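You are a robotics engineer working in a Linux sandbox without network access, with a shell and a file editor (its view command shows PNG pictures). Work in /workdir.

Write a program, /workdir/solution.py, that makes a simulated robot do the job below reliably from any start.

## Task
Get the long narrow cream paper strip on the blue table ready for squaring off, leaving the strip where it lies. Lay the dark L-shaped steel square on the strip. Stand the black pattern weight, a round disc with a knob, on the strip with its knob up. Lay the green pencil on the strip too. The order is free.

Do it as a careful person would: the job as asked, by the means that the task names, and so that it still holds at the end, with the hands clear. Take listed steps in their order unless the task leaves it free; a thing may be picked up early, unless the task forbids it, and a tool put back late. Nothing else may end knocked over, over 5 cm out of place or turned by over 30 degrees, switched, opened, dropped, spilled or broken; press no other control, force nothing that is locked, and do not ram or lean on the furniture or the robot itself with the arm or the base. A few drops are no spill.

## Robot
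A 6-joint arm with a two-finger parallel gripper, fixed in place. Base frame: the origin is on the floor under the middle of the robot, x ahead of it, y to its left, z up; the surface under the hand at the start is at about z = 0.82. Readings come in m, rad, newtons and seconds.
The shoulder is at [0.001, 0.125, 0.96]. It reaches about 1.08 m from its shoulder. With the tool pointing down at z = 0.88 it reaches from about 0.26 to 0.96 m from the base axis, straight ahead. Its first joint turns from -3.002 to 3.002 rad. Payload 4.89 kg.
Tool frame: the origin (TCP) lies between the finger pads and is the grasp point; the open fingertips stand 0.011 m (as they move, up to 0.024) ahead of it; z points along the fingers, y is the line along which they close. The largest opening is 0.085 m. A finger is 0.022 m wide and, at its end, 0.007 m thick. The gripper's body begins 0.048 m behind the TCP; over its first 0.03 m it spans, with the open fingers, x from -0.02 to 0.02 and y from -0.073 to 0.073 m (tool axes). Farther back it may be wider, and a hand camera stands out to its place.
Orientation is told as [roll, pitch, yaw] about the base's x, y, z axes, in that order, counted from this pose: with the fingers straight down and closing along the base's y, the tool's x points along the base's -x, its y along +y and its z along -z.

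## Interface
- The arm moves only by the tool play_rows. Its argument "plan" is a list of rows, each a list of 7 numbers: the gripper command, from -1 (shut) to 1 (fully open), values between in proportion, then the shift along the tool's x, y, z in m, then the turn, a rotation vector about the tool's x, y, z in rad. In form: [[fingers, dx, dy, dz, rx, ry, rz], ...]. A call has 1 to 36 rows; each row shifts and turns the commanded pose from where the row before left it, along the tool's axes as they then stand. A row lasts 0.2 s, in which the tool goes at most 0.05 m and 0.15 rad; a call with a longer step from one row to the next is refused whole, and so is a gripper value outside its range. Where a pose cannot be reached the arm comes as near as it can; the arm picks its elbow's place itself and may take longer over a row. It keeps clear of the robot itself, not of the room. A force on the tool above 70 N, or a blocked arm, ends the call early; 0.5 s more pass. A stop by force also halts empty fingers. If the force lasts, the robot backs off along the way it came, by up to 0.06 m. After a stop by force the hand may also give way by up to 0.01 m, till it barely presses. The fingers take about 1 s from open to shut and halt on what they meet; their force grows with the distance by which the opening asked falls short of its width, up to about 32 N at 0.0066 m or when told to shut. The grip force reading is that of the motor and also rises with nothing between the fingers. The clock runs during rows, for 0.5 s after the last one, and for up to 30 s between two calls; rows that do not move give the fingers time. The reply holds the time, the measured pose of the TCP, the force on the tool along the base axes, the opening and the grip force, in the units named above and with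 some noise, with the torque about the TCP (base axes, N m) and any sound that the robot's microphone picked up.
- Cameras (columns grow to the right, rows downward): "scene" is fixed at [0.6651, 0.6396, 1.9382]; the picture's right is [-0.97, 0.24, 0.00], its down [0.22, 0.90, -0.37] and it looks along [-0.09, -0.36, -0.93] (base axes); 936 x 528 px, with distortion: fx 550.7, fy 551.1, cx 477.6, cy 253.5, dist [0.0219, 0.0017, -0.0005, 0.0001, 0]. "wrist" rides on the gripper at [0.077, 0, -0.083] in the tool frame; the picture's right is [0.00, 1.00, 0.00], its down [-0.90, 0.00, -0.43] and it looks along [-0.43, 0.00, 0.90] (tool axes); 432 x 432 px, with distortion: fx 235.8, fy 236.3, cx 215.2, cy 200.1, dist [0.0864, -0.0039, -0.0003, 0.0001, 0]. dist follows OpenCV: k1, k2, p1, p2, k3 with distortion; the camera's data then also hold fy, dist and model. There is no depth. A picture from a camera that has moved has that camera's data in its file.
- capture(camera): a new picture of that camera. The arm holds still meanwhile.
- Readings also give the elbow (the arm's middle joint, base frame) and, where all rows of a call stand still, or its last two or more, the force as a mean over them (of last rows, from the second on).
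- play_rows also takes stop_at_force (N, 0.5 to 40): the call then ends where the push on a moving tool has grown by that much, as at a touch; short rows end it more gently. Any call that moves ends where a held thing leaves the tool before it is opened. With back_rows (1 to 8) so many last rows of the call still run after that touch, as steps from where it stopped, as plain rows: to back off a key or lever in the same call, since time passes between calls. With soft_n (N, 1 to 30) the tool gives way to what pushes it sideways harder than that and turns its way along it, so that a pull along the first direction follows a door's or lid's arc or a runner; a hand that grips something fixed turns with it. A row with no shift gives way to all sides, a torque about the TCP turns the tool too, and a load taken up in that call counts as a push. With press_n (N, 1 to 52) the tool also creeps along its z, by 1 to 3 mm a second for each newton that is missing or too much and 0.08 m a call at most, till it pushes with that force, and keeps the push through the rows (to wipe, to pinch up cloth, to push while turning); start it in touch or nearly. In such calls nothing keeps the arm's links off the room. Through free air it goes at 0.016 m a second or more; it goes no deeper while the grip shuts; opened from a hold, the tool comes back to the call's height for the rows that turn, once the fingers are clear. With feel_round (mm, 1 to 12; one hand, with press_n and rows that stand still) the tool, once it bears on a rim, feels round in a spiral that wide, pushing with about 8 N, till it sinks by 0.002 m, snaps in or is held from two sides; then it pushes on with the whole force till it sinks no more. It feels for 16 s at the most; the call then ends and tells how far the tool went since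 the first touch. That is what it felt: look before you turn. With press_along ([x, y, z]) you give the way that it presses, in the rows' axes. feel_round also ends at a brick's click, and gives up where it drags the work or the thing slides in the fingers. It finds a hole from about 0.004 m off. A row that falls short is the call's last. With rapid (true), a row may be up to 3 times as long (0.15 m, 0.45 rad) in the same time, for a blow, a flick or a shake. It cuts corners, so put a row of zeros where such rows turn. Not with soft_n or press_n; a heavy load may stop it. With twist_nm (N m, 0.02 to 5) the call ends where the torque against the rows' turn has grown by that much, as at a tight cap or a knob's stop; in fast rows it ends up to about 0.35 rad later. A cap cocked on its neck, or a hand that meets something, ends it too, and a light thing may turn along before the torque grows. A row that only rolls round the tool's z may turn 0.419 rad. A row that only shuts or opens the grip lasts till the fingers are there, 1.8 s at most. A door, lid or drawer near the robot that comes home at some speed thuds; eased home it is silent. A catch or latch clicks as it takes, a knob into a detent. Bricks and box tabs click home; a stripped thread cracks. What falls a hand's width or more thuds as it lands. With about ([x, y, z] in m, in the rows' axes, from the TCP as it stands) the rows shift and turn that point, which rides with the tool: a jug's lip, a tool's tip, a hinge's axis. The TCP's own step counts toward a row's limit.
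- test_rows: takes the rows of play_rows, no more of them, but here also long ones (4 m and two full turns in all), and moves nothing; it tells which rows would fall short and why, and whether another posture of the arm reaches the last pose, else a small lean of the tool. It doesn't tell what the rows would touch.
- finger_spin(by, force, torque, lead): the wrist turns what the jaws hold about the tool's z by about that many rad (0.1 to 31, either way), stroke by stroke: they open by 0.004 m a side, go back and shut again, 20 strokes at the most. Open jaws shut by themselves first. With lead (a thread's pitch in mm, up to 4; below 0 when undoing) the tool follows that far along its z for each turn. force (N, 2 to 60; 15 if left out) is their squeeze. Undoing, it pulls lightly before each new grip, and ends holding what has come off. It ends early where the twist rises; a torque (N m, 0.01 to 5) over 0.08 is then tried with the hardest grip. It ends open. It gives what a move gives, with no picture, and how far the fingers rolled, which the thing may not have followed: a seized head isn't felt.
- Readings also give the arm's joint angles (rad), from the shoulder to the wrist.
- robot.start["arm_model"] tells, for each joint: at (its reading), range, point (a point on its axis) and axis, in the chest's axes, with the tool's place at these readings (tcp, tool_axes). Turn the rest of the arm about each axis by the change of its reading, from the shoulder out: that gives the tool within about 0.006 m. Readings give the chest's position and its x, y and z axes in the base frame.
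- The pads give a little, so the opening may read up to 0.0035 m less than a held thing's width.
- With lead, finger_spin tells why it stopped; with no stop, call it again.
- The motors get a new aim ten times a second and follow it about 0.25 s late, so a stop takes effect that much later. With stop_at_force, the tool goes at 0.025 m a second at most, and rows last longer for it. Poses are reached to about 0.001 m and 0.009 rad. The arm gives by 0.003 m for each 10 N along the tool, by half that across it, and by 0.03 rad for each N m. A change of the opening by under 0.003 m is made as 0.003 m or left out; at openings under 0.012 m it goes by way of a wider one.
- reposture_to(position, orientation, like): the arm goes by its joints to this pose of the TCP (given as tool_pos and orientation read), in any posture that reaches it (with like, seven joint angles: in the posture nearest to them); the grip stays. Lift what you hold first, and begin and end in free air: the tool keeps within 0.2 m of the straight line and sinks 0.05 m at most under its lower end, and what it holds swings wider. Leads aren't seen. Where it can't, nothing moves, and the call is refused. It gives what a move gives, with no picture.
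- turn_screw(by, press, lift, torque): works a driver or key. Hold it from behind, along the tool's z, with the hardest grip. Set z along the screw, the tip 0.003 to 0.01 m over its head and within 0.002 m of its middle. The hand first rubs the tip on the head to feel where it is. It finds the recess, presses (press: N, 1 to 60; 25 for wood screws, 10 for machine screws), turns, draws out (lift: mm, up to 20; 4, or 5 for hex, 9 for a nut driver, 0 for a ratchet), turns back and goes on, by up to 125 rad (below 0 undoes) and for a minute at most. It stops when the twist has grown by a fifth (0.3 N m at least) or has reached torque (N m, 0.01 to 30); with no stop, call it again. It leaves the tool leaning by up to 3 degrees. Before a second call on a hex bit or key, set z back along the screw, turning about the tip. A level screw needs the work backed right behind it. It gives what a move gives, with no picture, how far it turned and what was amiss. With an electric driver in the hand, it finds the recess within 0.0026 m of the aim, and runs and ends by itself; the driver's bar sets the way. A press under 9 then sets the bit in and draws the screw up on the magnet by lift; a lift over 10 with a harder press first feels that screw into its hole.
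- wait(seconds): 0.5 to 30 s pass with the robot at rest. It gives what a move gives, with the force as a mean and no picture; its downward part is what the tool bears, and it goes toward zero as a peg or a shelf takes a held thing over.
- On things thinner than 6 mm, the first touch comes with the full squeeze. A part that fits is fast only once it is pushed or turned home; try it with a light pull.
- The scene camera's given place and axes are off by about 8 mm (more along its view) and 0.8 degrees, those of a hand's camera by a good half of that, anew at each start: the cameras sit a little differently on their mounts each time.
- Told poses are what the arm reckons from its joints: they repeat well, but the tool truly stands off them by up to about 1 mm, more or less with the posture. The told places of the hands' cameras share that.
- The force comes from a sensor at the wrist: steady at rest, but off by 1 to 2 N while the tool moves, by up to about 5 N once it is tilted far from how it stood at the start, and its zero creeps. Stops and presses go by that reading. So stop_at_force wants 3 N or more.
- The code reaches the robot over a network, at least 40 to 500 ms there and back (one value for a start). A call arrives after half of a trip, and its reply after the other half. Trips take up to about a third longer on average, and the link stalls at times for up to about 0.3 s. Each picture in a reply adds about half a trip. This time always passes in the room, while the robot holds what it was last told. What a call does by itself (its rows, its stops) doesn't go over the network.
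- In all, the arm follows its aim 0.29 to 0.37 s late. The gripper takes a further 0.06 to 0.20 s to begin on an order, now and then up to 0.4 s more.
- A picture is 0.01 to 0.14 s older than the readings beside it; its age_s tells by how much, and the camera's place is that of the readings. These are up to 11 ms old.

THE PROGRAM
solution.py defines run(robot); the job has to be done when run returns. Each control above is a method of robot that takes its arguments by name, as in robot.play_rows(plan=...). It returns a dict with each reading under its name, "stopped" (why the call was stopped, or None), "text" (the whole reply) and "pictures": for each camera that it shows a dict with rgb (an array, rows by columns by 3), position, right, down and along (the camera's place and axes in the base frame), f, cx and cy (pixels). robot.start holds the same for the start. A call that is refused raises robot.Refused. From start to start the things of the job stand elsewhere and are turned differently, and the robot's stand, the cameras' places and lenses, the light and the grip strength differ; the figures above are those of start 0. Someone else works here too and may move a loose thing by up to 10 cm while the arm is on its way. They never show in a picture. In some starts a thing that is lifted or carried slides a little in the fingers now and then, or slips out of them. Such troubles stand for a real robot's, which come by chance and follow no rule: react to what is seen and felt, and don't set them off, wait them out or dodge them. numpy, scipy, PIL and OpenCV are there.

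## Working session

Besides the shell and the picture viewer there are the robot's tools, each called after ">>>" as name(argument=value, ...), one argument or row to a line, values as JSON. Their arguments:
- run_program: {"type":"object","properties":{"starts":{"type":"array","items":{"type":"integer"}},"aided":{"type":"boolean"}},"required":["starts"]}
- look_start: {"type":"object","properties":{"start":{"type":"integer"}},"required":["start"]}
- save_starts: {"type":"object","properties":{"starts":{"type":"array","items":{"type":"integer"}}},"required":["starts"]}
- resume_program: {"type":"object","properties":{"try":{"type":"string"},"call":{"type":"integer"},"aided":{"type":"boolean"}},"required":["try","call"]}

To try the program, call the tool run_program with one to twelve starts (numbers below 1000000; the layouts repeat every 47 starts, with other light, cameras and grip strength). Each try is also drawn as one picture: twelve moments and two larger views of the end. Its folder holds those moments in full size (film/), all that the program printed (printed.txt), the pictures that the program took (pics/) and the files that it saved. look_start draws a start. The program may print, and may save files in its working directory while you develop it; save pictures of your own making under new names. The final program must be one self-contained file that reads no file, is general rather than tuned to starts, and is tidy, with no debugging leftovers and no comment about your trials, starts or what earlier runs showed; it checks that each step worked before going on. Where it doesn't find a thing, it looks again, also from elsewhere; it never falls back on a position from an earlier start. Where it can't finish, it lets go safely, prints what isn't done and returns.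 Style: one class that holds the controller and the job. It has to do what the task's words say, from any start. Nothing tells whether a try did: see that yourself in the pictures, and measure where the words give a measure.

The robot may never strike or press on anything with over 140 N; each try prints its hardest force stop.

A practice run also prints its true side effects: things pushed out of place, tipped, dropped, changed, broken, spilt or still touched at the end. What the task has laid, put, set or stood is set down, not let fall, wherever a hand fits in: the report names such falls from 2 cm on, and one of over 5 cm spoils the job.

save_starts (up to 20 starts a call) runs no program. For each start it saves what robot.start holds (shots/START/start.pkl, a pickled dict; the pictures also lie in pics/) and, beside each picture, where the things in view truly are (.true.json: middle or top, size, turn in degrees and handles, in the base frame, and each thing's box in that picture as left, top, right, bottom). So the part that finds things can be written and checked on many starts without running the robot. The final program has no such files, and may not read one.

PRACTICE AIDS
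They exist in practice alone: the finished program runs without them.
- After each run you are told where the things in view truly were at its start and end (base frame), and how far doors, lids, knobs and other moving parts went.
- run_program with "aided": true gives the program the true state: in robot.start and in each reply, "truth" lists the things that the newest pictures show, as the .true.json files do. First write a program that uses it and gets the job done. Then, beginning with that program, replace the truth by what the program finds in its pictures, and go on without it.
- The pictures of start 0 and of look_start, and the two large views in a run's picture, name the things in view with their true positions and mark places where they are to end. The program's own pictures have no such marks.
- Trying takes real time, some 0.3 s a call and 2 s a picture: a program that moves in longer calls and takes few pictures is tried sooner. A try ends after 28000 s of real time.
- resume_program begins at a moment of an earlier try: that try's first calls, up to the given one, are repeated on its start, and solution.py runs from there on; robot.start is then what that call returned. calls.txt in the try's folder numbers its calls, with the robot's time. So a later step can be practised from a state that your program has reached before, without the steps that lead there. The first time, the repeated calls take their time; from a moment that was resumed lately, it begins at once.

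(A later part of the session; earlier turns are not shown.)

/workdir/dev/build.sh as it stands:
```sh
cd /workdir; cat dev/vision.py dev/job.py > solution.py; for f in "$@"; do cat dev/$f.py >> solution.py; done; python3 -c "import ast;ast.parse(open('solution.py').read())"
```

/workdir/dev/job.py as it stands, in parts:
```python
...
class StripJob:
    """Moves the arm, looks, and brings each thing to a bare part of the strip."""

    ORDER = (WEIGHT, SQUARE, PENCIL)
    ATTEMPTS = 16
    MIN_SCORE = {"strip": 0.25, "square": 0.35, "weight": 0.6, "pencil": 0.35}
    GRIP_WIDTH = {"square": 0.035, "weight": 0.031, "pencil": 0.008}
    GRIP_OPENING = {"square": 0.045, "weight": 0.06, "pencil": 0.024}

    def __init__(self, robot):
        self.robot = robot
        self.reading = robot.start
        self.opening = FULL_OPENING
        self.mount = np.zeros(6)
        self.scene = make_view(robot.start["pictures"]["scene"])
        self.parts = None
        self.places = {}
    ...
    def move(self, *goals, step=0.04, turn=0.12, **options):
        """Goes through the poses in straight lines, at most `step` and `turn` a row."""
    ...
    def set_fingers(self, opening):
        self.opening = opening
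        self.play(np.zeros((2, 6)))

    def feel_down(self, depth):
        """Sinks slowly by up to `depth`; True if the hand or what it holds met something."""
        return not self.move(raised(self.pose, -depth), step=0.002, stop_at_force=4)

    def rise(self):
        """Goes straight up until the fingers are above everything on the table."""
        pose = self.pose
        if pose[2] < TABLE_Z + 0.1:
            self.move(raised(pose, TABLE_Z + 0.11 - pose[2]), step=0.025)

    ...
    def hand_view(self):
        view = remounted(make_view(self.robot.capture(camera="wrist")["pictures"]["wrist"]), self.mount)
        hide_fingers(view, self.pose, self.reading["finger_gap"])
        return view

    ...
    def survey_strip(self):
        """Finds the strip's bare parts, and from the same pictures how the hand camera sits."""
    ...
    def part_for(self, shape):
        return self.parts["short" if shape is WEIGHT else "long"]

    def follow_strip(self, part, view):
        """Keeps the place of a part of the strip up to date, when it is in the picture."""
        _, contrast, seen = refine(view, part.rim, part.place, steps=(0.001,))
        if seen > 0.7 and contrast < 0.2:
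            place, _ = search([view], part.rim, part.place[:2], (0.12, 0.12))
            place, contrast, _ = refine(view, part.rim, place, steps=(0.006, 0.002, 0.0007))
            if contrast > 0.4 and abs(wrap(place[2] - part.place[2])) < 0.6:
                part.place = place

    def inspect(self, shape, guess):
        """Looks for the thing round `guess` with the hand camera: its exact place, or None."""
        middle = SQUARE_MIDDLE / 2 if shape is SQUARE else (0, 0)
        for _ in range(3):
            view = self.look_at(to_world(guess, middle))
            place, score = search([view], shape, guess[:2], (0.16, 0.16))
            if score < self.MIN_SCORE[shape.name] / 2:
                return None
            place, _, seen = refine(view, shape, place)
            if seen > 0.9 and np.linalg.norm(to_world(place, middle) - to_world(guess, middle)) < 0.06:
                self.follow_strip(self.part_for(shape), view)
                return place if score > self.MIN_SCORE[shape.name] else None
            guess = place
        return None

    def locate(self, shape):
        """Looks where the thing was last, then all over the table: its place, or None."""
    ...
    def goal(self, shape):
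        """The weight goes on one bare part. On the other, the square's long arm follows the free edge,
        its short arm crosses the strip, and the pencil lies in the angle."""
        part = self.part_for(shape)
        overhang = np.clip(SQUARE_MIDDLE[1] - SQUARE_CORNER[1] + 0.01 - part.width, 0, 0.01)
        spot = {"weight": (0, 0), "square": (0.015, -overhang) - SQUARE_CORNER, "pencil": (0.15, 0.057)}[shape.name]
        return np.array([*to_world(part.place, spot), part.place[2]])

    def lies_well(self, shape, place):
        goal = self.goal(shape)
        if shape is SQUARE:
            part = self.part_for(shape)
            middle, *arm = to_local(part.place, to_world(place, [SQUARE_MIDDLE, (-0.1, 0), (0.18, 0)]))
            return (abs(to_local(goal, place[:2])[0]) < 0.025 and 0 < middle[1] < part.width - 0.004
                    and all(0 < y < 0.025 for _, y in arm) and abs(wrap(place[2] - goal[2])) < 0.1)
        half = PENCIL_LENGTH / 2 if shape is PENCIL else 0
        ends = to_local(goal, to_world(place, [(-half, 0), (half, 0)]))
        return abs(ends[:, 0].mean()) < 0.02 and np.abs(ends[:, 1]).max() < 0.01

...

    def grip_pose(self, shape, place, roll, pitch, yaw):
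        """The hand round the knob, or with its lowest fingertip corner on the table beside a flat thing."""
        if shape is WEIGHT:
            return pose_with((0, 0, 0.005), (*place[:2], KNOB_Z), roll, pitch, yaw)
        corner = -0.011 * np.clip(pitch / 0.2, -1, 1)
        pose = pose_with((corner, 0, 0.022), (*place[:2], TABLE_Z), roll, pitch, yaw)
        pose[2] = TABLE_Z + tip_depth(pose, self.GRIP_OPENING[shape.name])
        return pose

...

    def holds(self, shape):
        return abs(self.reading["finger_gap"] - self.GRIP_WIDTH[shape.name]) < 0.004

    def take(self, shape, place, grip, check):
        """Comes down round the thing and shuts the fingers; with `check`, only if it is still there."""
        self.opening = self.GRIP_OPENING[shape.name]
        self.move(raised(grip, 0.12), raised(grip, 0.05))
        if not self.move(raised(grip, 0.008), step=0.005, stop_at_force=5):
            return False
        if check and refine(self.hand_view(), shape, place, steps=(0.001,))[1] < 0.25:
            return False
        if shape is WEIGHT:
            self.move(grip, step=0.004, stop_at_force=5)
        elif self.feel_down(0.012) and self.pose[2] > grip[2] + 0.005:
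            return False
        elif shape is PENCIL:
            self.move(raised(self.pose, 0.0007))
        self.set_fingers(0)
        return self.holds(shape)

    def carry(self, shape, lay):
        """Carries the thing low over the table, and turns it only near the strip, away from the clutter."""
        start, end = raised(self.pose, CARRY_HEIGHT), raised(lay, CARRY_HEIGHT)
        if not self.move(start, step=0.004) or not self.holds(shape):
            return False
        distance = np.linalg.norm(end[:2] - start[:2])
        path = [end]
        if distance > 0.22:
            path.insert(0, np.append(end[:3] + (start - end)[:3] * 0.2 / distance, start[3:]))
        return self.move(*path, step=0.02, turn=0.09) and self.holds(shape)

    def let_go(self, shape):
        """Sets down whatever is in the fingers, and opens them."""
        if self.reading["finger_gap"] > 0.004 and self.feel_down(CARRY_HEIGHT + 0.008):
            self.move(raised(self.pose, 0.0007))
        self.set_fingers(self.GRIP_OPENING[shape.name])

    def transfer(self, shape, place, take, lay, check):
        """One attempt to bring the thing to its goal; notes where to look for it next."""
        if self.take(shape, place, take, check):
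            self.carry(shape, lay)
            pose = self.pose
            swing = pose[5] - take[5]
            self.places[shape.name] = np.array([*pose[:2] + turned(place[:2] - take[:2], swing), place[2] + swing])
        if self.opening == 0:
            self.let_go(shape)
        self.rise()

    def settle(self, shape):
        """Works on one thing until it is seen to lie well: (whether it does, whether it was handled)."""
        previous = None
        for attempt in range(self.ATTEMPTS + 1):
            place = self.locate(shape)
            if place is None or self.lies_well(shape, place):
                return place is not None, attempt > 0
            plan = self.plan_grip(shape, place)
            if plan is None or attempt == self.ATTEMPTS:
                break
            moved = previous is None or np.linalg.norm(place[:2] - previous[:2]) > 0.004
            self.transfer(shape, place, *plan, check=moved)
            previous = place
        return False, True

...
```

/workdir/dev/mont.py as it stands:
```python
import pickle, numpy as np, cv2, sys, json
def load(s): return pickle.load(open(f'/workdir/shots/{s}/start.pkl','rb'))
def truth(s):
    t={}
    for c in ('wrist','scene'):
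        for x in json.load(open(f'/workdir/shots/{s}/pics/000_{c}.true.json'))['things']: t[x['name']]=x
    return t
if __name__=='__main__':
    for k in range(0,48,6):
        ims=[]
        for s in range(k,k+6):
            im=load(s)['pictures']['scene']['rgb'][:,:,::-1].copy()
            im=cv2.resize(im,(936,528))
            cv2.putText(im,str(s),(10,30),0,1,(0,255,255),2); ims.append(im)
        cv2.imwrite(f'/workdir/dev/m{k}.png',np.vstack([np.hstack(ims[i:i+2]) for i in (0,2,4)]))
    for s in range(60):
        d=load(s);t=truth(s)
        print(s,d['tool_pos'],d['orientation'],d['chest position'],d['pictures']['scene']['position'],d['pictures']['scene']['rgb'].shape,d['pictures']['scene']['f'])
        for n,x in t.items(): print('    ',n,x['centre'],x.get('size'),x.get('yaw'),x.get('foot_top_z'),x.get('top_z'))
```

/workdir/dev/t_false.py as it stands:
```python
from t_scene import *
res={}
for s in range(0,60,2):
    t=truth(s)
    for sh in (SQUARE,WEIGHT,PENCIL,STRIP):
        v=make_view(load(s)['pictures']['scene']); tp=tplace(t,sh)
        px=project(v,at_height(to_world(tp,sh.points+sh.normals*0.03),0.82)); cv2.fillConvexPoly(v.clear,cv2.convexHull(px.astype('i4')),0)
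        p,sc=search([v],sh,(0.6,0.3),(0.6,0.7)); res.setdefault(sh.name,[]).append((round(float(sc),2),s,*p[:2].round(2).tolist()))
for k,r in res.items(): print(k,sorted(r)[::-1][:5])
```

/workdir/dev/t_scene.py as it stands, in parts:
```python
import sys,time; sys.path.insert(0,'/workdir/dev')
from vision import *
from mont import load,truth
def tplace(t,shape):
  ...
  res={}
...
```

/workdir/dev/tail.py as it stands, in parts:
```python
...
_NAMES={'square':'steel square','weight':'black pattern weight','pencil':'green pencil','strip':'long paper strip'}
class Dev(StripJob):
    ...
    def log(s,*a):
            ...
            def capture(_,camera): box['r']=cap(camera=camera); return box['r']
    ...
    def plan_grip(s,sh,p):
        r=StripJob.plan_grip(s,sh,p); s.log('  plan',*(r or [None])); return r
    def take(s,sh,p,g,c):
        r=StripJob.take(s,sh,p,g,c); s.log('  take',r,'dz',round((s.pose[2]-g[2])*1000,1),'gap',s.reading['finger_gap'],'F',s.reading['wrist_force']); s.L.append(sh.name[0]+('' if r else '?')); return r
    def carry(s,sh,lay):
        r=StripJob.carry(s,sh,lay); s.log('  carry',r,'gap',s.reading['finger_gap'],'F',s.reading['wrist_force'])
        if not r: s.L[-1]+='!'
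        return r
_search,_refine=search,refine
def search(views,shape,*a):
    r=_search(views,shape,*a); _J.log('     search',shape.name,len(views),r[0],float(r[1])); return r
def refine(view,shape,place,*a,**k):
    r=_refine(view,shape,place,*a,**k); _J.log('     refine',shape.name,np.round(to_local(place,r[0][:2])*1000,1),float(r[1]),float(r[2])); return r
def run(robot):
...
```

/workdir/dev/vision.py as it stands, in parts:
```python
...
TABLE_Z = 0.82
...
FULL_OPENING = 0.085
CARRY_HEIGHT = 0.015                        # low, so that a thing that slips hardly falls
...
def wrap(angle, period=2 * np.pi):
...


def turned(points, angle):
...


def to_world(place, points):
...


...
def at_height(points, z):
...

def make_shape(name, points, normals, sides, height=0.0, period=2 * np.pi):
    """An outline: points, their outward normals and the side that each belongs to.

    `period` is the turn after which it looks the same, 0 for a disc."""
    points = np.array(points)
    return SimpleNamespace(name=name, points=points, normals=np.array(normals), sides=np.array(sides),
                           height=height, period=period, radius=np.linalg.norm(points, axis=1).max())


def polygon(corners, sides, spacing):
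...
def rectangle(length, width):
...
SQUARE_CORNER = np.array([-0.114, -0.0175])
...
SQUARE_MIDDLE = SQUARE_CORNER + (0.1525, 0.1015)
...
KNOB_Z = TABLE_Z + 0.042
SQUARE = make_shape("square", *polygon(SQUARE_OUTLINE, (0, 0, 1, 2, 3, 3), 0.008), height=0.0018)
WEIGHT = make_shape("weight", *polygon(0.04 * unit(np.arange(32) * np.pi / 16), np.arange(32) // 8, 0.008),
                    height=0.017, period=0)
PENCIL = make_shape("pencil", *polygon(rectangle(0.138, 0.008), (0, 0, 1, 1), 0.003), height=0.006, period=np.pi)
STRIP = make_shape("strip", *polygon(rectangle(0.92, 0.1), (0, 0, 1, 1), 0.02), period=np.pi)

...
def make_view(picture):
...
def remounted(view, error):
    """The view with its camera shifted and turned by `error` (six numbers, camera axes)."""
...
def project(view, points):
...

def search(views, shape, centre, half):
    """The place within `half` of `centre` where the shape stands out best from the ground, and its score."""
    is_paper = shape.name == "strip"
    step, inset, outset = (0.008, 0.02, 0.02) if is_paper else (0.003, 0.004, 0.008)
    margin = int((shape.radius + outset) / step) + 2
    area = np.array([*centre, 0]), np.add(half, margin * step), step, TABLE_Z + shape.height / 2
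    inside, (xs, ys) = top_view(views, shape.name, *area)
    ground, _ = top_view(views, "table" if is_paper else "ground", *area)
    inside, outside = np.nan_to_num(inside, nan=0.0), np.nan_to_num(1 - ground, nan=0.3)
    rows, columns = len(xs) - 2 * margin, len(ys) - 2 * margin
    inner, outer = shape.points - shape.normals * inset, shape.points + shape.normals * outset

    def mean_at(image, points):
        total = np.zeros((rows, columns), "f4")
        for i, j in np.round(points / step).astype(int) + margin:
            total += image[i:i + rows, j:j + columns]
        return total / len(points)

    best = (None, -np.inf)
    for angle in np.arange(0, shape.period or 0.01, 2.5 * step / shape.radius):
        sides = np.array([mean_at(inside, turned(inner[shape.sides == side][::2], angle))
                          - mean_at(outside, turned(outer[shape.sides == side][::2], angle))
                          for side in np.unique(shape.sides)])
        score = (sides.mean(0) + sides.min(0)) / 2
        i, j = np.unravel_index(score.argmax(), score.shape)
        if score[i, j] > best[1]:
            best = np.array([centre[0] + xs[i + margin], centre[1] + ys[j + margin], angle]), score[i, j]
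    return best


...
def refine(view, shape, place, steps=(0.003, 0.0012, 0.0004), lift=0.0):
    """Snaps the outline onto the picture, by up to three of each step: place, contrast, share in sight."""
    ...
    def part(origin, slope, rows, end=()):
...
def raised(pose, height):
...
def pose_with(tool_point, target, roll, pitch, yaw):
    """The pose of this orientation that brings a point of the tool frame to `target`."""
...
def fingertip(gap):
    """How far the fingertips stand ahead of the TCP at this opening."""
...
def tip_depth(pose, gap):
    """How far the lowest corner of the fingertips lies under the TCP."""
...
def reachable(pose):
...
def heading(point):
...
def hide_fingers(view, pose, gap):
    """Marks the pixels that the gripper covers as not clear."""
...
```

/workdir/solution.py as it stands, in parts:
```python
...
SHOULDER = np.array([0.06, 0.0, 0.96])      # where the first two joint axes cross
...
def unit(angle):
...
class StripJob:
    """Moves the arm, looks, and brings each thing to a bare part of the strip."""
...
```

View /workdir/dev/z.png

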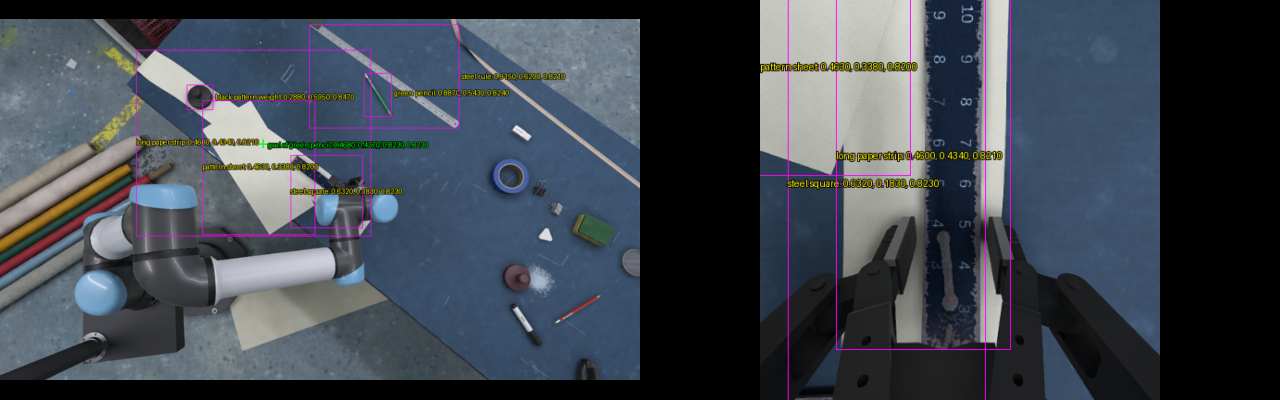

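```bash
cd /workdir; python3 - <<'E'
s=open('dev/job.py').read()
def rep(a,b,new):
    global s
    i=s.index(a); j=s.index(b,i); s=s[:i]+new+s[j:]
s=s.replace('''    GRIP_OPENING = {"square": 0.045, "weight": 0.06, "pencil": 0.024}
''','''    GRIP_OPENING = {"square": 0.043, "weight": 0.06, "pencil": 0.024}
    PINCH_PRESS = 0.0065    # the arm's give at about 15 N, which keeps both fingertips down beside the square
''')
rep('    def follow_strip','    def inspect','''    def follow_strip(self, part, view):
        """Keeps the place of a part of the strip up to date, from as much of its rim as the things leave in sight."""
        for shape in self.ORDER:
            if self.places.get(shape.name) is not None:
                hide_thing(view, shape, self.places[shape.name])
        place, contrast, seen = refine(view, part.rim, part.place)
        if seen > 0.25 and contrast < 0.4:
            place, _ = search([view], part.rim, part.place[:2], (0.12, 0.12))
            place, contrast, seen = refine(view, part.rim, place, steps=(0.006, 0.002, 0.0007))
        if seen > 0.25 and contrast > 0.7 and abs(wrap(place[2] - part.place[2])) < 0.6:
            part.place = place

''')
s=s.replace('''                self.follow_strip(self.part_for(shape), view)
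                return place if score > self.MIN_SCORE[shape.name] else None
''','''                if score < self.MIN_SCORE[shape.name]:
                    return None
                self.places[shape.name] = place
                self.follow_strip(self.part_for(shape), view)
                return place
''')
rep('        part = self.part_for(shape)\n        overhang','    def lies_well','''        part = self.part_for(shape)
        spot = (0, 0)
        if shape is SQUARE:
            overhang = np.clip(SQUARE_MIDDLE[1] - SQUARE_CORNER[1] + 0.01 - part.width, 0, 0.01)
            spot = (0.015, -overhang) - SQUARE_CORNER
        elif shape is PENCIL:
            spot = (0.15, 0.057)
        return np.array([*to_world(part.place, spot), part.place[2]])

''')
rep('    def grip_pose','    def holds','''    def grip_pose(self, shape, place, opening, roll, pitch, yaw):
        """The hand round the knob, or with its lowest fingertip corner on the table beside a flat thing."""
        if shape is WEIGHT:
            return pose_with((0, 0, 0.005), (*place[:2], KNOB_Z), roll, pitch, yaw)
        corner = -0.011 * np.clip(pitch / 0.2, -1, 1)
        pose = pose_with((corner, 0, 0.023), (*place[:2], TABLE_Z), roll, pitch, yaw)
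        pose[2] = TABLE_Z + tip_depth(pose, opening)
        return pose

    def plan_grip(self, shape, place):
        """The best opening and poses for taking and laying the thing that the arm reaches, or None.

        Upright fingertips ride over the thin square, so it is pinched at a slant. Leaning also lengthens
        the reach, and for that the pencil may be taken askew: it lines up with the closing pads."""
        goal = self.goal(shape)
        if shape is WEIGHT:
            place, goal = (np.array([*p[:2], heading(p)]) for p in (place, goal))
        swing = wrap(goal[2] - place[2], shape.period or 2 * np.pi)
        leans = (0.4, 0.3, 0.5, 0.2, 0.6, 0.7) if shape is SQUARE else (0, 0.2, 0.3, 0.4, 0.5, 0.6, 0.7)
        skews, rolls = ((0, -0.3, 0.3, -0.6, 0.6), (0, -0.15, 0.15)) if shape is PENCIL else ((0,), (0,))
        yaws = wrap(place[2]) + np.pi * np.arange(-2, 3)

        def cost(option):
            lean, sign, skew, roll, yaw, turn = option
            return (0.1 * leans.index(lean) + abs(skew) + 3 * abs(roll) + 0.2 * abs(turn)
                    + 0.01 * abs(yaw - heading(place)) - 0.001 * sign)

        options = product(leans, (1, -1), skews, rolls, yaws, (swing, swing - np.copysign(shape.period, swing)))
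        for lean, sign, skew, roll, yaw, turn in sorted(options, key=cost):
            opening = self.GRIP_OPENING[shape.name] + 0.045 * abs(skew)
            take = self.grip_pose(shape, place, opening, roll, sign * lean, yaw + skew)
            lay = self.grip_pose(shape, goal, opening, roll, sign * lean, yaw + turn)
            if reachable(take) and reachable(raised(take, 0.03)) and reachable(lay):
                return SimpleNamespace(opening=opening, take=take, lay=lay)
        return None

''')
rep('    def take','    def carry','''    def take(self, shape, place, plan, check):
        """Comes down round the thing and shuts the fingers; with `check`, only if it is still there."""
        self.opening = plan.opening
        self.move(raised(plan.take, 0.12), raised(plan.take, 0.05))
        if not self.move(raised(plan.take, 0.008), step=0.005, stop_at_force=5):
            return False
        if check and refine(self.hand_view(), shape, place, steps=(0.0007,))[1] < 0.25:
            return False
        if shape is WEIGHT:
            self.move(plan.take, step=0.004, stop_at_force=5)
            self.set_fingers(0)
        elif self.feel_down(0.012) and self.pose[2] > plan.take[2] + 0.005:
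            return False
        elif shape is PENCIL:
            self.lift(0.0007)
            self.set_fingers(0)
        else:
            self.lift(-self.PINCH_PRESS)
            self.set_fingers(0)
            self.lift(self.PINCH_PRESS)
        return self.holds(shape)

''')
s=s.replace('''    def feel_down(self''','''    def lift(self, height):
        return self.move(raised(self.pose, height), step=0.004)

    def feel_down(self''')
s=s.replace('''        start, end = raised(self.pose, CARRY_HEIGHT), raised(lay, CARRY_HEIGHT)
        if not self.move(start, step=0.004) or not self.holds(shape):
            return False
''','''        if not self.lift(CARRY_HEIGHT) or not self.holds(shape):
            return False
        start, end = self.pose, raised(lay, CARRY_HEIGHT + 0.001)
''')
s=s.replace("            self.move(raised(self.pose, 0.0007))\n","            self.lift(0.0007)\n")
rep('    def transfer','    def settle','''    def transfer(self, shape, place, plan, check):
        """One attempt to bring the thing to its goal; notes where to look for it next."""
        if self.take(shape, place, plan, check):
            self.carry(shape, plan.lay)
            pose = self.pose
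            turn = pose[5] - plan.take[5]
            self.places[shape.name] = np.array([*pose[:2] + turned(place[:2] - plan.take[:2], turn), place[2] + turn])
        if self.opening == 0:
            self.let_go(shape)
        self.rise()

''')
s=s.replace("self.transfer(shape, place, *plan, check=moved)","self.transfer(shape, place, plan, check=moved)")
open('dev/job.py','w').write(s)
s=open('dev/vision.py').read()
s=s.replace('''def search(views''','''def hide_thing(view, shape, place):
    """Marks the pixels on and close round the thing as not clear."""
    outline = to_world(place, shape.points + 0.005 * shape.normals)
    cv2.fillPoly(view.clear, [project(view, at_height(outline, TABLE_Z + shape.height)).astype("i4")], 0)


def search(views''')
open('dev/vision.py','w').write(s)
s=open('dev/tail.py').read()
s=s.replace("s.log('  plan',*(r or [None]))","s.log('  plan',*((r.take,r.lay) if r else [None]))").replace("(s.pose[2]-g[2])","(s.pose[2]-g.take[2])")
open('dev/tail.py','w').write(s)
E
sh dev/build.sh tail
```

```text
(no output)
```

>>> run_program(
  starts=[0,45,46,3,9,26],
  aided=true,
)

```text
start 0: the program ran to its end; ended at 148 s after 84 calls; force stops 0; side effects: none; picture: runs/017_start0/film.png
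truly, at the start (base frame, m): steel square middle [0.901, -0.117, 0.821], turned -124.0 degrees; long paper strip middle [0.387, 0.436, 0.821], its own corners [[0.013, 0.711, 0.836], [0.691, 0.074, 0.82], [0.766, 0.15, 0.82], [0.109, 0.755, 0.821]], 100% lying open; black pattern weight middle [0.779, 0.398, 0.847], turned -58.0 degrees; green pencil middle [0.426, 0.68, 0.824], turned -15.0 degrees; pattern sheet middle [0.39, 0.34, 0.82], its own corners [[0.212, 0.485, 0.82], [0.406, 0.112, 0.816], [0.561, 0.191, 0.82], [0.381, 0.571, 0.82]], 100% lying open
truly, at the end (base frame, m): steel square middle [0.578, 0.199, 0.821], turned 136.0 degrees; long paper strip middle [0.387, 0.436, 0.821], its own corners [[0.013, 0.711, 0.836], [0.691, 0.074, 0.82], [0.766, 0.149, 0.82], [0.109, 0.756, 0.821]], 100% lying open; black pattern weight middle [0.215, 0.598, 0.847], turned -6.0 degrees; green pencil middle [0.62, 0.217, 0.824], turned -45.0 degrees; pattern sheet middle [0.39, 0.339, 0.82], its own corners [[0.212, 0.485, 0.82], [0.406, 0.112, 0.816], [0.561, 0.191, 0.82], [0.382, 0.571, 0.82]], 100% lying open
Weight, square and pencil are on the strip.
w? w s p! p

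start 45: the program ran to its end; ended at 133 s after 76 calls; force stops 0; side effects: none; picture: runs/017_start45/film.png
truly, at the start (base frame, m): steel square middle [0.771, -0.256, 0.821], turned 171.0 degrees; long paper strip middle [0.422, 0.33, 0.821], its own corners [[0.048, 0.605, 0.836], [0.726, -0.031, 0.82], [0.802, 0.044, 0.82], [0.144, 0.649, 0.821]], 100% lying open; black pattern weight middle [0.58, 0.433, 0.847], turned -99.0 degrees; green pencil middle [0.832, 0.406, 0.824], turned 128.0 degrees; pattern sheet middle [0.425, 0.234, 0.82], its own corners [[0.247, 0.379, 0.82], [0.441, 0.006, 0.816], [0.596, 0.085, 0.82], [0.417, 0.465, 0.82]], 100% lying open
truly, at the end (base frame, m): steel square middle [0.612, 0.092, 0.821], turned 137.0 degrees; long paper strip middle [0.422, 0.33, 0.821], its own corners [[0.048, 0.605, 0.836], [0.726, -0.031, 0.82], [0.802, 0.044, 0.82], [0.144, 0.65, 0.821]], 100% lying open; black pattern weight middle [0.25, 0.491, 0.847], turned -68.0 degrees; green pencil middle [0.655, 0.107, 0.824], turned 137.0 degrees; pattern sheet middle [0.425, 0.234, 0.82], its own corners [[0.247, 0.379, 0.82], [0.441, 0.006, 0.816], [0.596, 0.085, 0.82], [0.417, 0.465, 0.82]], 100% lying open
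Weight, square and pencil are on the strip.
w s p! p

start 46: the program ran to its end; ended at 150 s after 77 calls; force stops 0; side effects: none; picture: runs/017_start46/film.png
truly, at the start (base frame, m): steel square middle [0.86, -0.3, 0.821], turned -156.0 degrees; long paper strip middle [0.387, 0.365, 0.821], its own corners [[0.013, 0.64, 0.836], [0.691, 0.004, 0.82], [0.766, 0.079, 0.82], [0.109, 0.685, 0.821]], 100% lying open; black pattern weight middle [0.742, 0.34, 0.847], turned 117.0 degrees; green pencil middle [0.64, 0.572, 0.824], turned 115.0 degrees
truly, at the end (base frame, m): steel square middle [0.577, 0.127, 0.821], turned 136.0 degrees; long paper strip middle [0.387, 0.365, 0.821], its own corners [[0.013, 0.64, 0.836], [0.691, 0.004, 0.82], [0.766, 0.079, 0.82], [0.109, 0.685, 0.821]], 100% lying open; black pattern weight middle [0.216, 0.528, 0.847], turned 170.0 degrees; green pencil middle [0.62, 0.143, 0.824], turned 136.0 degrees; pattern sheet middle [0.39, 0.269, 0.82], its own corners [[0.212, 0.414, 0.82], [0.406, 0.041, 0.816], [0.561, 0.12, 0.82], [0.381, 0.5, 0.82]], 100% lying open
Weight, square and pencil are on the strip.
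w s! s p

start 3: the program ran to its end; ended at 152 s after 77 calls; force stops 0; side effects: none; picture: runs/017_start3/film.png
truly, at the start (base frame, m): steel square middle [1.021, 0.04, 0.821], turned -139.0 degrees; long paper strip middle [0.493, 0.4, 0.821], its own corners [[0.119, 0.675, 0.836], [0.797, 0.039, 0.82], [0.872, 0.115, 0.82], [0.215, 0.72, 0.821]], 100% lying open; black pattern weight middle [0.773, 0.637, 0.847], turned -11.0 degrees; green pencil middle [0.822, 0.51, 0.824], turned 45.0 degrees
truly, at the end (base frame, m): steel square middle [0.687, 0.162, 0.821], turned 136.0 degrees; long paper strip middle [0.493, 0.4, 0.821], its own corners [[0.119, 0.676, 0.836], [0.797, 0.04, 0.82], [0.872, 0.115, 0.82], [0.214, 0.72, 0.821]], 100% lying open; black pattern weight middle [0.323, 0.563, 0.847], turned -2.0 degrees; green pencil middle [0.727, 0.176, 0.824], turned 135.0 degrees; pattern sheet middle [0.496, 0.304, 0.82], its own corners [[0.318, 0.449, 0.82], [0.512, 0.077, 0.816], [0.667, 0.156, 0.82], [0.487, 0.535, 0.82]], 100% lying open
truly, parts that move: black binder clip arm turns from 0 (shut) to 30 (open) degrees: -0 at the start, -0 to -0 on the way, -0 at the end
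Weight, square and pencil are on the strip.
w! w s p

start 9: the program ran to its end; ended at 137 s after 64 calls; force stops 0; side effects: none; picture: runs/017_start9/film.png
truly, at the start (base frame, m): steel square middle [1.048, 0.002, 0.821], turned -155.0 degrees; long paper strip middle [0.458, 0.365, 0.821], its own corners [[0.084, 0.64, 0.836], [0.762, 0.004, 0.82], [0.837, 0.079, 0.82], [0.18, 0.685, 0.821]], 100% lying open; black pattern weight middle [0.777, 0.531, 0.847], turned 73.0 degrees; green pencil middle [0.658, 0.441, 0.824], turned 99.0 degrees; pattern sheet middle [0.461, 0.269, 0.82], its own corners [[0.283, 0.414, 0.82], [0.477, 0.041, 0.816], [0.632, 0.12, 0.82], [0.452, 0.5, 0.82]], 100% lying open
truly, at the end (base frame, m): steel square middle [0.65, 0.127, 0.821], turned 137.0 degrees; long paper strip middle [0.458, 0.365, 0.821], its own corners [[0.083, 0.64, 0.836], [0.762, 0.004, 0.82], [0.837, 0.079, 0.82], [0.179, 0.685, 0.821]], 100% lying open; black pattern weight middle [0.287, 0.525, 0.847], turned 103.0 degrees; green pencil middle [0.693, 0.143, 0.824], turned 135.0 degrees; pattern sheet middle [0.461, 0.269, 0.82], its own corners [[0.283, 0.414, 0.82], [0.476, 0.041, 0.816], [0.632, 0.12, 0.82], [0.452, 0.5, 0.82]], 100% lying open
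truly, parts that move: black binder clip arm turns from 0 (shut) to 30 (open) degrees: -0 at the start, -0 to -0 on the way, -0 at the end; silver binder clip arm turns from 0 (shut) to 30 (open) degrees: -0 at the start, -0 to -0 on the way, -0 at the end
Weight, square and pencil are on the strip.
w s p

start 26: the program ran to its end; ended at 122 s after 64 calls; force stops 0; side effects: none; picture: runs/017_start26/film.png
truly, at the start (base frame, m): steel square middle [0.979, 0.258, 0.821], turned -34.0 degrees; long paper strip middle [0.458, 0.436, 0.821], its own corners [[0.084, 0.711, 0.836], [0.762, 0.074, 0.82], [0.837, 0.15, 0.82], [0.18, 0.755, 0.821]], 100% lying open; black pattern weight middle [0.709, 0.585, 0.847], turned -112.0 degrees; green pencil middle [0.597, 0.733, 0.824], turned -115.0 degrees; pattern sheet middle [0.461, 0.34, 0.82], its own corners [[0.283, 0.485, 0.82], [0.477, 0.112, 0.816], [0.632, 0.191, 0.82], [0.452, 0.571, 0.82]], 100% lying open
truly, at the end (base frame, m): steel square middle [0.651, 0.197, 0.821], turned 137.0 degrees; long paper strip middle [0.458, 0.436, 0.821], its own corners [[0.083, 0.711, 0.836], [0.762, 0.075, 0.82], [0.837, 0.15, 0.82], [0.179, 0.755, 0.821]], 100% lying open; black pattern weight middle [0.287, 0.594, 0.847], turned -84.0 degrees; green pencil middle [0.69, 0.215, 0.824], turned -45.0 degrees; pattern sheet middle [0.461, 0.34, 0.82], its own corners [[0.283, 0.485, 0.82], [0.477, 0.112, 0.816], [0.632, 0.191, 0.82], [0.452, 0.571, 0.82]], 100% lying open
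Weight, square and pencil are on the strip.
w s p
```

```bash
cd /workdir; sh dev/build.sh; cp solution.py dev/v1.py; cat > dev/t_reach.py <<'E'
import sys,time; sys.path.insert(0,'/workdir'); sys.path.insert(0,'/workdir/dev')
from solution import *
from mont import truth
N={'square':'steel square','weight':'black pattern weight','pencil':'green pencil'}
J=StripJob.__new__(StripJob); J.places={}
bad={k:[] for k in N}; tm=0
for s in range(47):
    t=truth(s); c=np.array(t['long paper strip']['centre'][:2])
    J.parts={'long':SimpleNamespace(place=np.array([*c+(0.379,-0.285),2.375]),width=0.106),'short':SimpleNamespace(place=np.array([*c+(-0.172,0.161),2.38]),width=0.098)}
    for sh in J.ORDER:
        x=t[N[sh.name]]; a=np.radians(x['yaw']); p=np.array([*x['centre'][:2],a])
        if sh is SQUARE: p[:2]-=turned(SQUARE_MIDDLE,a)
        ok=None
        for d in (0.1,0.075,0.05,0.025,0):
            t0=time.time(); r=J.plan_grip(sh,p+[*d*unit(heading(p)),0]); tm=max(tm,time.time()-t0)
            if r: ok=d; break
        if ok!=0.1: bad[sh.name].append((s,ok,round(float(np.hypot(*(p[:2]-SHOULDER[:2]))),2)))
print(bad,tm)
E
python3 dev/t_reach.py
```

```text
{'square': [(2, 0.075, 0.92), (3, 0.075, 0.94), (6, 0.075, 0.89), (8, 0.075, 0.93), (9, 0.05, 0.99), (10, 0.025, 0.94), (12, 0.025, 0.99), (18, 0.05, 0.87), (20, 0.025, 0.96), (23, 0.025, 0.98), (28, 0.025, 0.94), (33, 0.05, 0.88), (36, 0.075, 0.93), (37, 0.075, 0.95), (40, 0.025, 0.86)], 'weight': [(3, 0.075, 0.96), (8, 0.075, 0.96), (16, 0.075, 0.97), (28, 0.05, 0.98)], 'pencil': [(24, 0.025, 0.99), (29, 0.05, 0.98)]} 0.2639923095703125
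```

```bash
cd /workdir; python3 - <<'E'
s=open('dev/vision.py').read()
s=s.replace('''    inside, outside = np.nan_to_num(inside, nan=0.0), np.nan_to_num(1 - ground, nan=0.3)
''','''    outside = np.nan_to_num(np.maximum(inside, (1 - ground) * shape.clutter_cost), nan=0.3)
    inside = np.nan_to_num(inside)
''')
s=s.replace('''def make_shape(name, points, normals, sides, height=0.0, period=2 * np.pi):
    """An outline: points, their outward normals and the side that each belongs to.

    `period` is the turn after which it looks the same, 0 for a disc."""
    points = np.array(points)
    return SimpleNamespace(name=name, points=points, normals=np.array(normals), sides=np.array(sides),
                           height=height, period=period, radius=np.linalg.norm(points, axis=1).max())
''','''def make_shape(name, points, normals, sides, height=0.0, period=2 * np.pi, clutter_cost=1.0):
    """An outline: points, their outward normals and the side that each belongs to.

    `period` is the turn after which it looks the same, 0 for a disc. `clutter_cost` is how much it
    counts against a match when what lies round it is not bare ground."""
    points = np.array(points)
    return SimpleNamespace(name=name, points=points, normals=np.array(normals), sides=np.array(sides),
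                           height=height, period=period, clutter_cost=clutter_cost,
                           radius=np.linalg.norm(points, axis=1).max())
''')
s=s.replace('''PENCIL = make_shape("pencil", *polygon(rectangle(0.138, 0.008), (0, 0, 1, 1), 0.003), height=0.006, period=np.pi)''','''PENCIL = make_shape("pencil", *polygon(rectangle(0.138, 0.008), (0, 0, 1, 1), 0.003),
                    height=0.006, period=np.pi, clutter_cost=0.3)''')
s=s.replace("height=0.017, period=0)","height=0.017, period=0, clutter_cost=0.6)")
open('dev/vision.py','w').write(s)
s=open('dev/job.py').read()
s=s.replace('''    def settle(self''','''    def draw_closer(self, shape, place):
        """Drags a thing that lies beyond the grip toward its goal, with the shut fingertips on its top."""
        inset = {"square": 0.012, "weight": 0.007, "pencil": 0.004}[shape.name]
        spots = sorted(to_world(place, shape.points - inset * shape.normals),
                       key=lambda spot: np.linalg.norm(spot - place[:2]) + np.linalg.norm(spot - SHOULDER[:2]) / 10)
        poses = (pose_with((0.011, 0, fingertip(0)), (*spot, TABLE_Z + shape.height), 0, -0.7, heading(spot))
                 for spot in spots)
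        pose = next((pose for pose in poses if reachable(pose)), None)
        if pose is None:
            return False
        shift = self.goal(shape)[:2] - place[:2]
        shift *= 0.07 / np.linalg.norm(shift)
        self.opening = 0
        self.move(raised(pose, 0.12), raised(pose, 0.06))
        if self.move(raised(pose, 0.008), step=0.005, stop_at_force=5) and self.feel_down(0.014):
            self.lift(-0.003)
            self.move(self.pose + (*shift, 0, 0, 0, 0), step=0.008)
        self.rise()
        self.opening = FULL_OPENING
        return True

    def settle(self''')
s=s.replace('''            plan = self.plan_grip(shape, place)
            if plan is None or attempt == self.ATTEMPTS:
                break
            moved = previous is None or np.linalg.norm(place[:2] - previous[:2]) > 0.004
            self.transfer(shape, place, plan, check=moved)
''','''            if attempt == self.ATTEMPTS:
                break
            plan = self.plan_grip(shape, place)
            if plan:
                self.transfer(shape, place, plan, check=previous is None or np.hypot(*(place - previous)[:2]) > 0.004)
            elif not self.draw_closer(shape, place):
                break
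''')
open('dev/job.py','w').write(s)
E
cat > dev/t_wfalse.py <<'E'
from t_scene import *
import pickle,glob
res={}
for d in sorted(glob.glob('/workdir/runs/012_*')):
    C=[pickle.load(open(f,'rb')) for f in sorted(glob.glob(d+'/cap*.pkl'))]
    for k in (0,5,6,7):
        c=C[k]; q=c['reading']
        for sh in (SQUARE,WEIGHT,PENCIL):
            v=make_view(c['pictures']['wrist']); hide_fingers(v,np.array([*q['tool_pos'],*q['orientation']]),q['finger_gap']); tp=tplace(C[-1]['all'],sh)
            px=project(v,at_height(to_world(tp,sh.points+sh.normals*0.03),0.82)); cv2.fillConvexPoly(v.clear,cv2.convexHull(px.astype('i4')),0)
            p,sc=search([v],sh,np.array(q['tool_pos'][:2]),(0.4,0.4)); res.setdefault(sh.name,[]).append((round(float(sc),2),d[-2:],k,*p[:2].round(2).tolist()))
for k,r in res.items(): print(k,sorted(r)[::-1][:3])
c=pickle.load(open('/workdir/runs/013_start45/cap48.pkl','rb')); v=remounted(make_view(c['pic']),c['mount']); hide_fingers(v,c['pose'],c['gap'])
p,sc=search([v],PENCIL,(0.68,0.15),(0.16,0.16)); print('on square',p,sc,refine(v,PENCIL,p)[1:])
E
cd dev; (python3 t_false.py > /tmp/o1 2>&1 &  python3 t_wfalse.py > /tmp/o2 2>&1; wait); cut -c1-110 /tmp/o1 /tmp/o2; python3 t_scene.py 0 60 | cut -c1-100; for n in square weight pencil strip; do echo $n $(cat ../runs/017*/log.txt | grep "search $n" | awk '{print $NF}' | sort -n | head -6); done; for n in square weight pencil strip; do echo $n $(cat ../runs/017*/log.txt | grep "refine $n" | awk '{print $(NF-1)"/"$NF}' | sort -n | head -8); done
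cat > e1.py <<'E'
def run(robot):
    x=StripJob(robot); x.survey_strip()
    for sh in (SQUARE,WEIGHT,PENCIL):
        p=x.locate(sh)
        for k in range(2):
            r=x.draw_closer(sh,p); q=x.locate(sh); print(sh.name,r,p.round(3),(q-p).round(3)); p=q
E
sh build.sh e1
```

```text
square [(0.31, 32, 0.18, 0.72), (0.26, 46, 0.69, 0.67), (0.25, 56, 0.76, 0.68), (0.25, 42, 0.74, 0.79), (0.24,
weight [(0.56, 30, 1.18, 0.15), (0.52, 46, 1.16, -0.17), (0.48, 44, 1.18, 0.16), (0.46, 48, 0.4, 0.27), (0.46,
pencil [(0.45, 54, 0.04, 0.45), (0.45, 52, 0.0, 0.61), (0.45, 34, 0.0, 0.45), (0.45, 26, 0.04, 0.56), (0.44, 2
strip [(0.18, 36, 0.99, 0.5), (0.18, 26, 0.98, 0.56), (0.17, 34, 1.06, 0.46), (0.17, 28, 1.11, 0.48), (0.16, 2
square [(0.47, '45', 6, 0.74, 0.78), (0.32, '24', 6, 0.79, 0.74), (0.29, '13', 6, 0.74, 0.71)]
weight [(0.35, '26', 0, 0.52, 1.01), (0.34, '46', 0, 0.45, 0.93), (0.34, '43', 0, 0.45, 0.93)]
pencil [(0.25, 't7', 0, -0.01, 0.76), (0.24, '45', 0, -0.02, 0.68), (0.24, '24', 0, 0.02, 0.79)]
on square [0.659     0.117     2.3895205] 0.65663296 (np.float64(0.7469805503378109), np.float64(1.0))
square med [0.014 0.703 0.759 1.017] min score [0.47 0.51 0.54 0.54]
weight med [0.014 0.    0.945 0.041] min score [0.78 0.78 0.8  0.82]
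pencil med [0.014 1.876 0.803 0.154] min score [0.38 0.57 0.62 0.65]
strip med [0.021 0.503 0.628 0.072] min score [0.42 0.43 0.44 0.48]
square 0.509 0.547 0.593 0.647 0.663 0.712
weight 0.781 0.784 0.795 0.814 0.818 0.822
pencil 0.624 0.637 0.65 0.653 0.678 0.69
strip 0.623 0.623 0.63 0.632 0.634 0.634
square 0.454/0.389 0.46/0.341 0.496/0.365 0.583/0.913 0.607/0.968 0.614/0.294 0.655/0.27 0.669/0.524
weight 0.0/0.688 0.565/0.812 0.61/0.688 0.626/0.719 0.628/0.75 0.632/0.688 0.642/0.656 0.688/0.688
pencil 0.66/1.0 0.676/1.0 0.68/1.0 0.71/1.0 0.752/1.0 0.753/1.0 0.772/1.0 0.775/1.0
strip 0.0/0.0 0.0/0.0 0.0/0.0 0.0/0.0 0.0/0.0 0.0/0.0 0.0/0.0 0.0/0.0
```

>>> run_program(
  starts=[12,29],
  aided=true,
)

```text
start 12: the program ran to its end; ended at 135 s after 72 calls; force stops 0; side effects: none; picture: runs/018_start12/film.png
truly, at the start (base frame, m): steel square middle [1.075, 0.013, 0.821], turned -136.0 degrees; long paper strip middle [0.422, 0.4, 0.821], its own corners [[0.048, 0.675, 0.836], [0.726, 0.039, 0.82], [0.802, 0.114, 0.82], [0.144, 0.72, 0.821]], 100% lying open; black pattern weight middle [0.561, 0.496, 0.847], turned -31.0 degrees; green pencil middle [0.624, 0.685, 0.824], turned 83.0 degrees; pattern sheet middle [0.425, 0.304, 0.82], its own corners [[0.248, 0.449, 0.82], [0.441, 0.077, 0.816], [0.596, 0.155, 0.82], [0.417, 0.535, 0.82]], 100% lying open
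truly, at the end (base frame, m): steel square middle [0.945, 0.051, 0.821], turned -134.0 degrees; long paper strip middle [0.422, 0.4, 0.821], its own corners [[0.048, 0.675, 0.836], [0.726, 0.039, 0.82], [0.802, 0.114, 0.82], [0.144, 0.72, 0.821]], 100% lying open; black pattern weight middle [0.569, 0.486, 0.847], turned -27.0 degrees; green pencil middle [0.632, 0.553, 0.824], turned 84.0 degrees; steel rule middle [0.88, 0.584, 0.821], turned -43.0 degrees; pattern sheet middle [0.425, 0.304, 0.82], its own corners [[0.248, 0.449, 0.82], [0.441, 0.077, 0.816], [0.596, 0.155, 0.82], [0.417, 0.535, 0.82]], 100% lying open
truly, parts that move: black binder clip arm turns from 0 (shut) to 30 (open) degrees: -0 at the start, -0 to -0 on the way, -0 at the end; silver binder clip arm turns from 0 (shut) to 30 (open) degrees: -0 at the start, -0 to -0 on the way, -0 at the end
square True [1.043 0.099 3.91 ] [-0.066  0.018  0.015]
square True [0.977 0.118 3.926] [-0.066  0.019  0.009]
weight True [0.561 0.495 0.   ] [0. 0. 0.]
weight True [0.561 0.495 0.   ] [0. 0. 0.]
pencil True [0.623 0.685 1.45 ] [ 0.004 -0.066  0.   ]
pencil True [0.627 0.619 1.45 ] [ 0.005 -0.066  0.012]

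start 29: the program ran to its end; ended at 139 s after 70 calls; force stops 0; side effects: none; picture: runs/018_start29/film.png
truly, at the start (base frame, m): steel square middle [0.946, -0.068, 0.821], turned -103.0 degrees; long paper strip middle [0.458, 0.436, 0.821], its own corners [[0.084, 0.711, 0.836], [0.762, 0.074, 0.82], [0.837, 0.15, 0.82], [0.18, 0.755, 0.821]], 100% lying open; black pattern weight middle [0.728, 0.465, 0.847], turned -150.0 degrees; green pencil middle [0.799, 0.644, 0.824], turned -35.0 degrees; pattern sheet middle [0.461, 0.34, 0.82], its own corners [[0.283, 0.485, 0.82], [0.477, 0.112, 0.816], [0.632, 0.191, 0.82], [0.452, 0.571, 0.82]], 100% lying open
truly, at the end (base frame, m): steel square middle [0.875, 0.044, 0.821], turned -108.0 degrees; long paper strip middle [0.433, 0.448, 0.821], its own corners [[0.069, 0.736, 0.836], [0.724, 0.077, 0.82], [0.802, 0.149, 0.82], [0.166, 0.778, 0.821]], 100% lying open; black pattern weight middle [0.728, 0.465, 0.847], turned -150.0 degrees; green pencil middle [0.744, 0.683, 0.824], turned -35.0 degrees; steel rule middle [0.915, 0.619, 0.821], turned -43.0 degrees
square True [ 0.874 -0.011  4.477] [-0.033  0.058 -0.027]
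square True [0.841 0.047 4.449] [-0.034  0.06  -0.043]
weight True [0.727 0.465 0.   ] [0. 0. 0.]
weight True [0.727 0.465 0.   ] [0. 0. 0.]
pencil True [0.799 0.644 2.542] [-0.006 -0.024 -0.006]
pencil True [0.793 0.62  2.536] [-0.048  0.063 -0.006]
```

```bash
cd /workdir; python3 - <<'E'
s=open('dev/vision.py').read()
s=s.replace("period=2 * np.pi, clutter_cost=1.0):","period=2 * np.pi):")
s=s.replace('''0 for a disc. `clutter_cost` is how much it
    counts against a match when what lies round it is not bare ground."""''','''0 for a disc."""''')
s=s.replace('''height=height, period=period, clutter_cost=clutter_cost,
                           radius=''','''height=height, period=period, radius=''')
s=s.replace(", clutter_cost=0.3)",")").replace(", clutter_cost=0.6)",")")
s=s.replace('''def search(views, shape, centre, half):
    """The place within `half` of `centre` where the shape stands out best from the ground, and its score."""''','''def search(views, shape, centre, half, strictness=1.0):
    """The place within `half` of `centre` where the shape stands out best, and its score (1 at most).

    `strictness` is how much it counts against a place that what lies round it is not bare ground."""''')
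s=s.replace("* shape.clutter_cost","* strictness")
open('dev/vision.py','w').write(s)
s=open('dev/job.py').read()
s=s.replace("search([view], shape, guess[:2], (0.16, 0.16))","search([view], shape, guess[:2], (0.16, 0.16), strictness=0.5)")
s=s.replace('''            place, _, seen = refine(view, shape, place)
''','''            place, contrast, seen = refine(view, shape, place)
''').replace("if score < self.MIN_SCORE[shape.name]:\n                    return None","if score < self.MIN_SCORE[shape.name] or contrast < 0.4:\n                    return None")
s=s.replace('''"""Drags a thing that lies beyond the grip toward its goal, with the shut fingertips on its top."""
        inset = {"square": 0.012, "weight": 0.007, "pencil": 0.004}[shape.name]
''','''"""Drags a flat thing that lies beyond the grip a little toward its goal, with the fingertips on its top."""
        inset = 0.012 if shape is SQUARE else 0.004
''').replace("shift *= 0.07 /","shift *= 0.03 /").replace("elif not self.draw_closer(shape, place):","elif shape is WEIGHT or not self.draw_closer(shape, place):")
open('dev/job.py','w').write(s)
s=open('dev/tail.py').read()
s=s.replace("def search(views,shape,*a):\n    r=_search(views,shape,*a)","def search(views,shape,*a,**k):\n    r=_search(views,shape,*a,**k)")
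s=s.replace("        if not r: s.L[-1]+='!'\n","""        if not r: s.L[-1]+='!'
        elif 'truth' in s.robot.start:
            for t in s.robot.capture(camera='wrist')['truth']:
                if t['name']==_NAMES[sh.name]:
                    s.log('  held',t.get('tilt'),t.get('foot_top_z'))
                    if t.get('tilt') or t['foot_top_z'][0]<0.83: s.L[-1]+='(%s,%s)'%(t.get('tilt'),t['foot_top_z'][0])
""")
s=s.replace("    def take(","    def draw_closer(s,sh,p): s.L.append('drag'); return StripJob.draw_closer(s,sh,p)\n    def take(")
open('dev/tail.py','w').write(s)
E
cat > /tmp/f.py <<'E'
import sys; sys.path.insert(0,'/workdir/dev')
from t_scene import *
import pickle
for d in ('45','24','13'):
    c=pickle.load(open(f'/workdir/runs/012_start{d}/cap06.pkl' if d!='45' else f'/workdir/runs/012_start45/cap05.pkl','rb'))
    for k in (5,6):
        c=pickle.load(open(f'/workdir/runs/012_start{d}/cap{k:02d}.pkl','rb')); q=c['reading']
        v=make_view(c['pictures']['wrist']); hide_fingers(v,np.array([*q['tool_pos'],*q['orientation']]),q['finger_gap'])
        p,sc=search([v],SQUARE,(0.75,0.75),(0.2,0.2),0.5); print(d,k,round(float(sc),2),np.round(refine(v,SQUARE,p)[1:],2))
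E
python3 /tmp/f.py; sh dev/build.sh tail
```

```text
45 5 0.14 [0.35 0.99]
45 6 0.51 [0.44 0.9 ]
24 5 0.29 [0.51 0.89]
24 6 0.32 [0.57 0.92]
13 5 0.23 [0.45 1.  ]
13 6 0.29 [0.53 1.  ]
```

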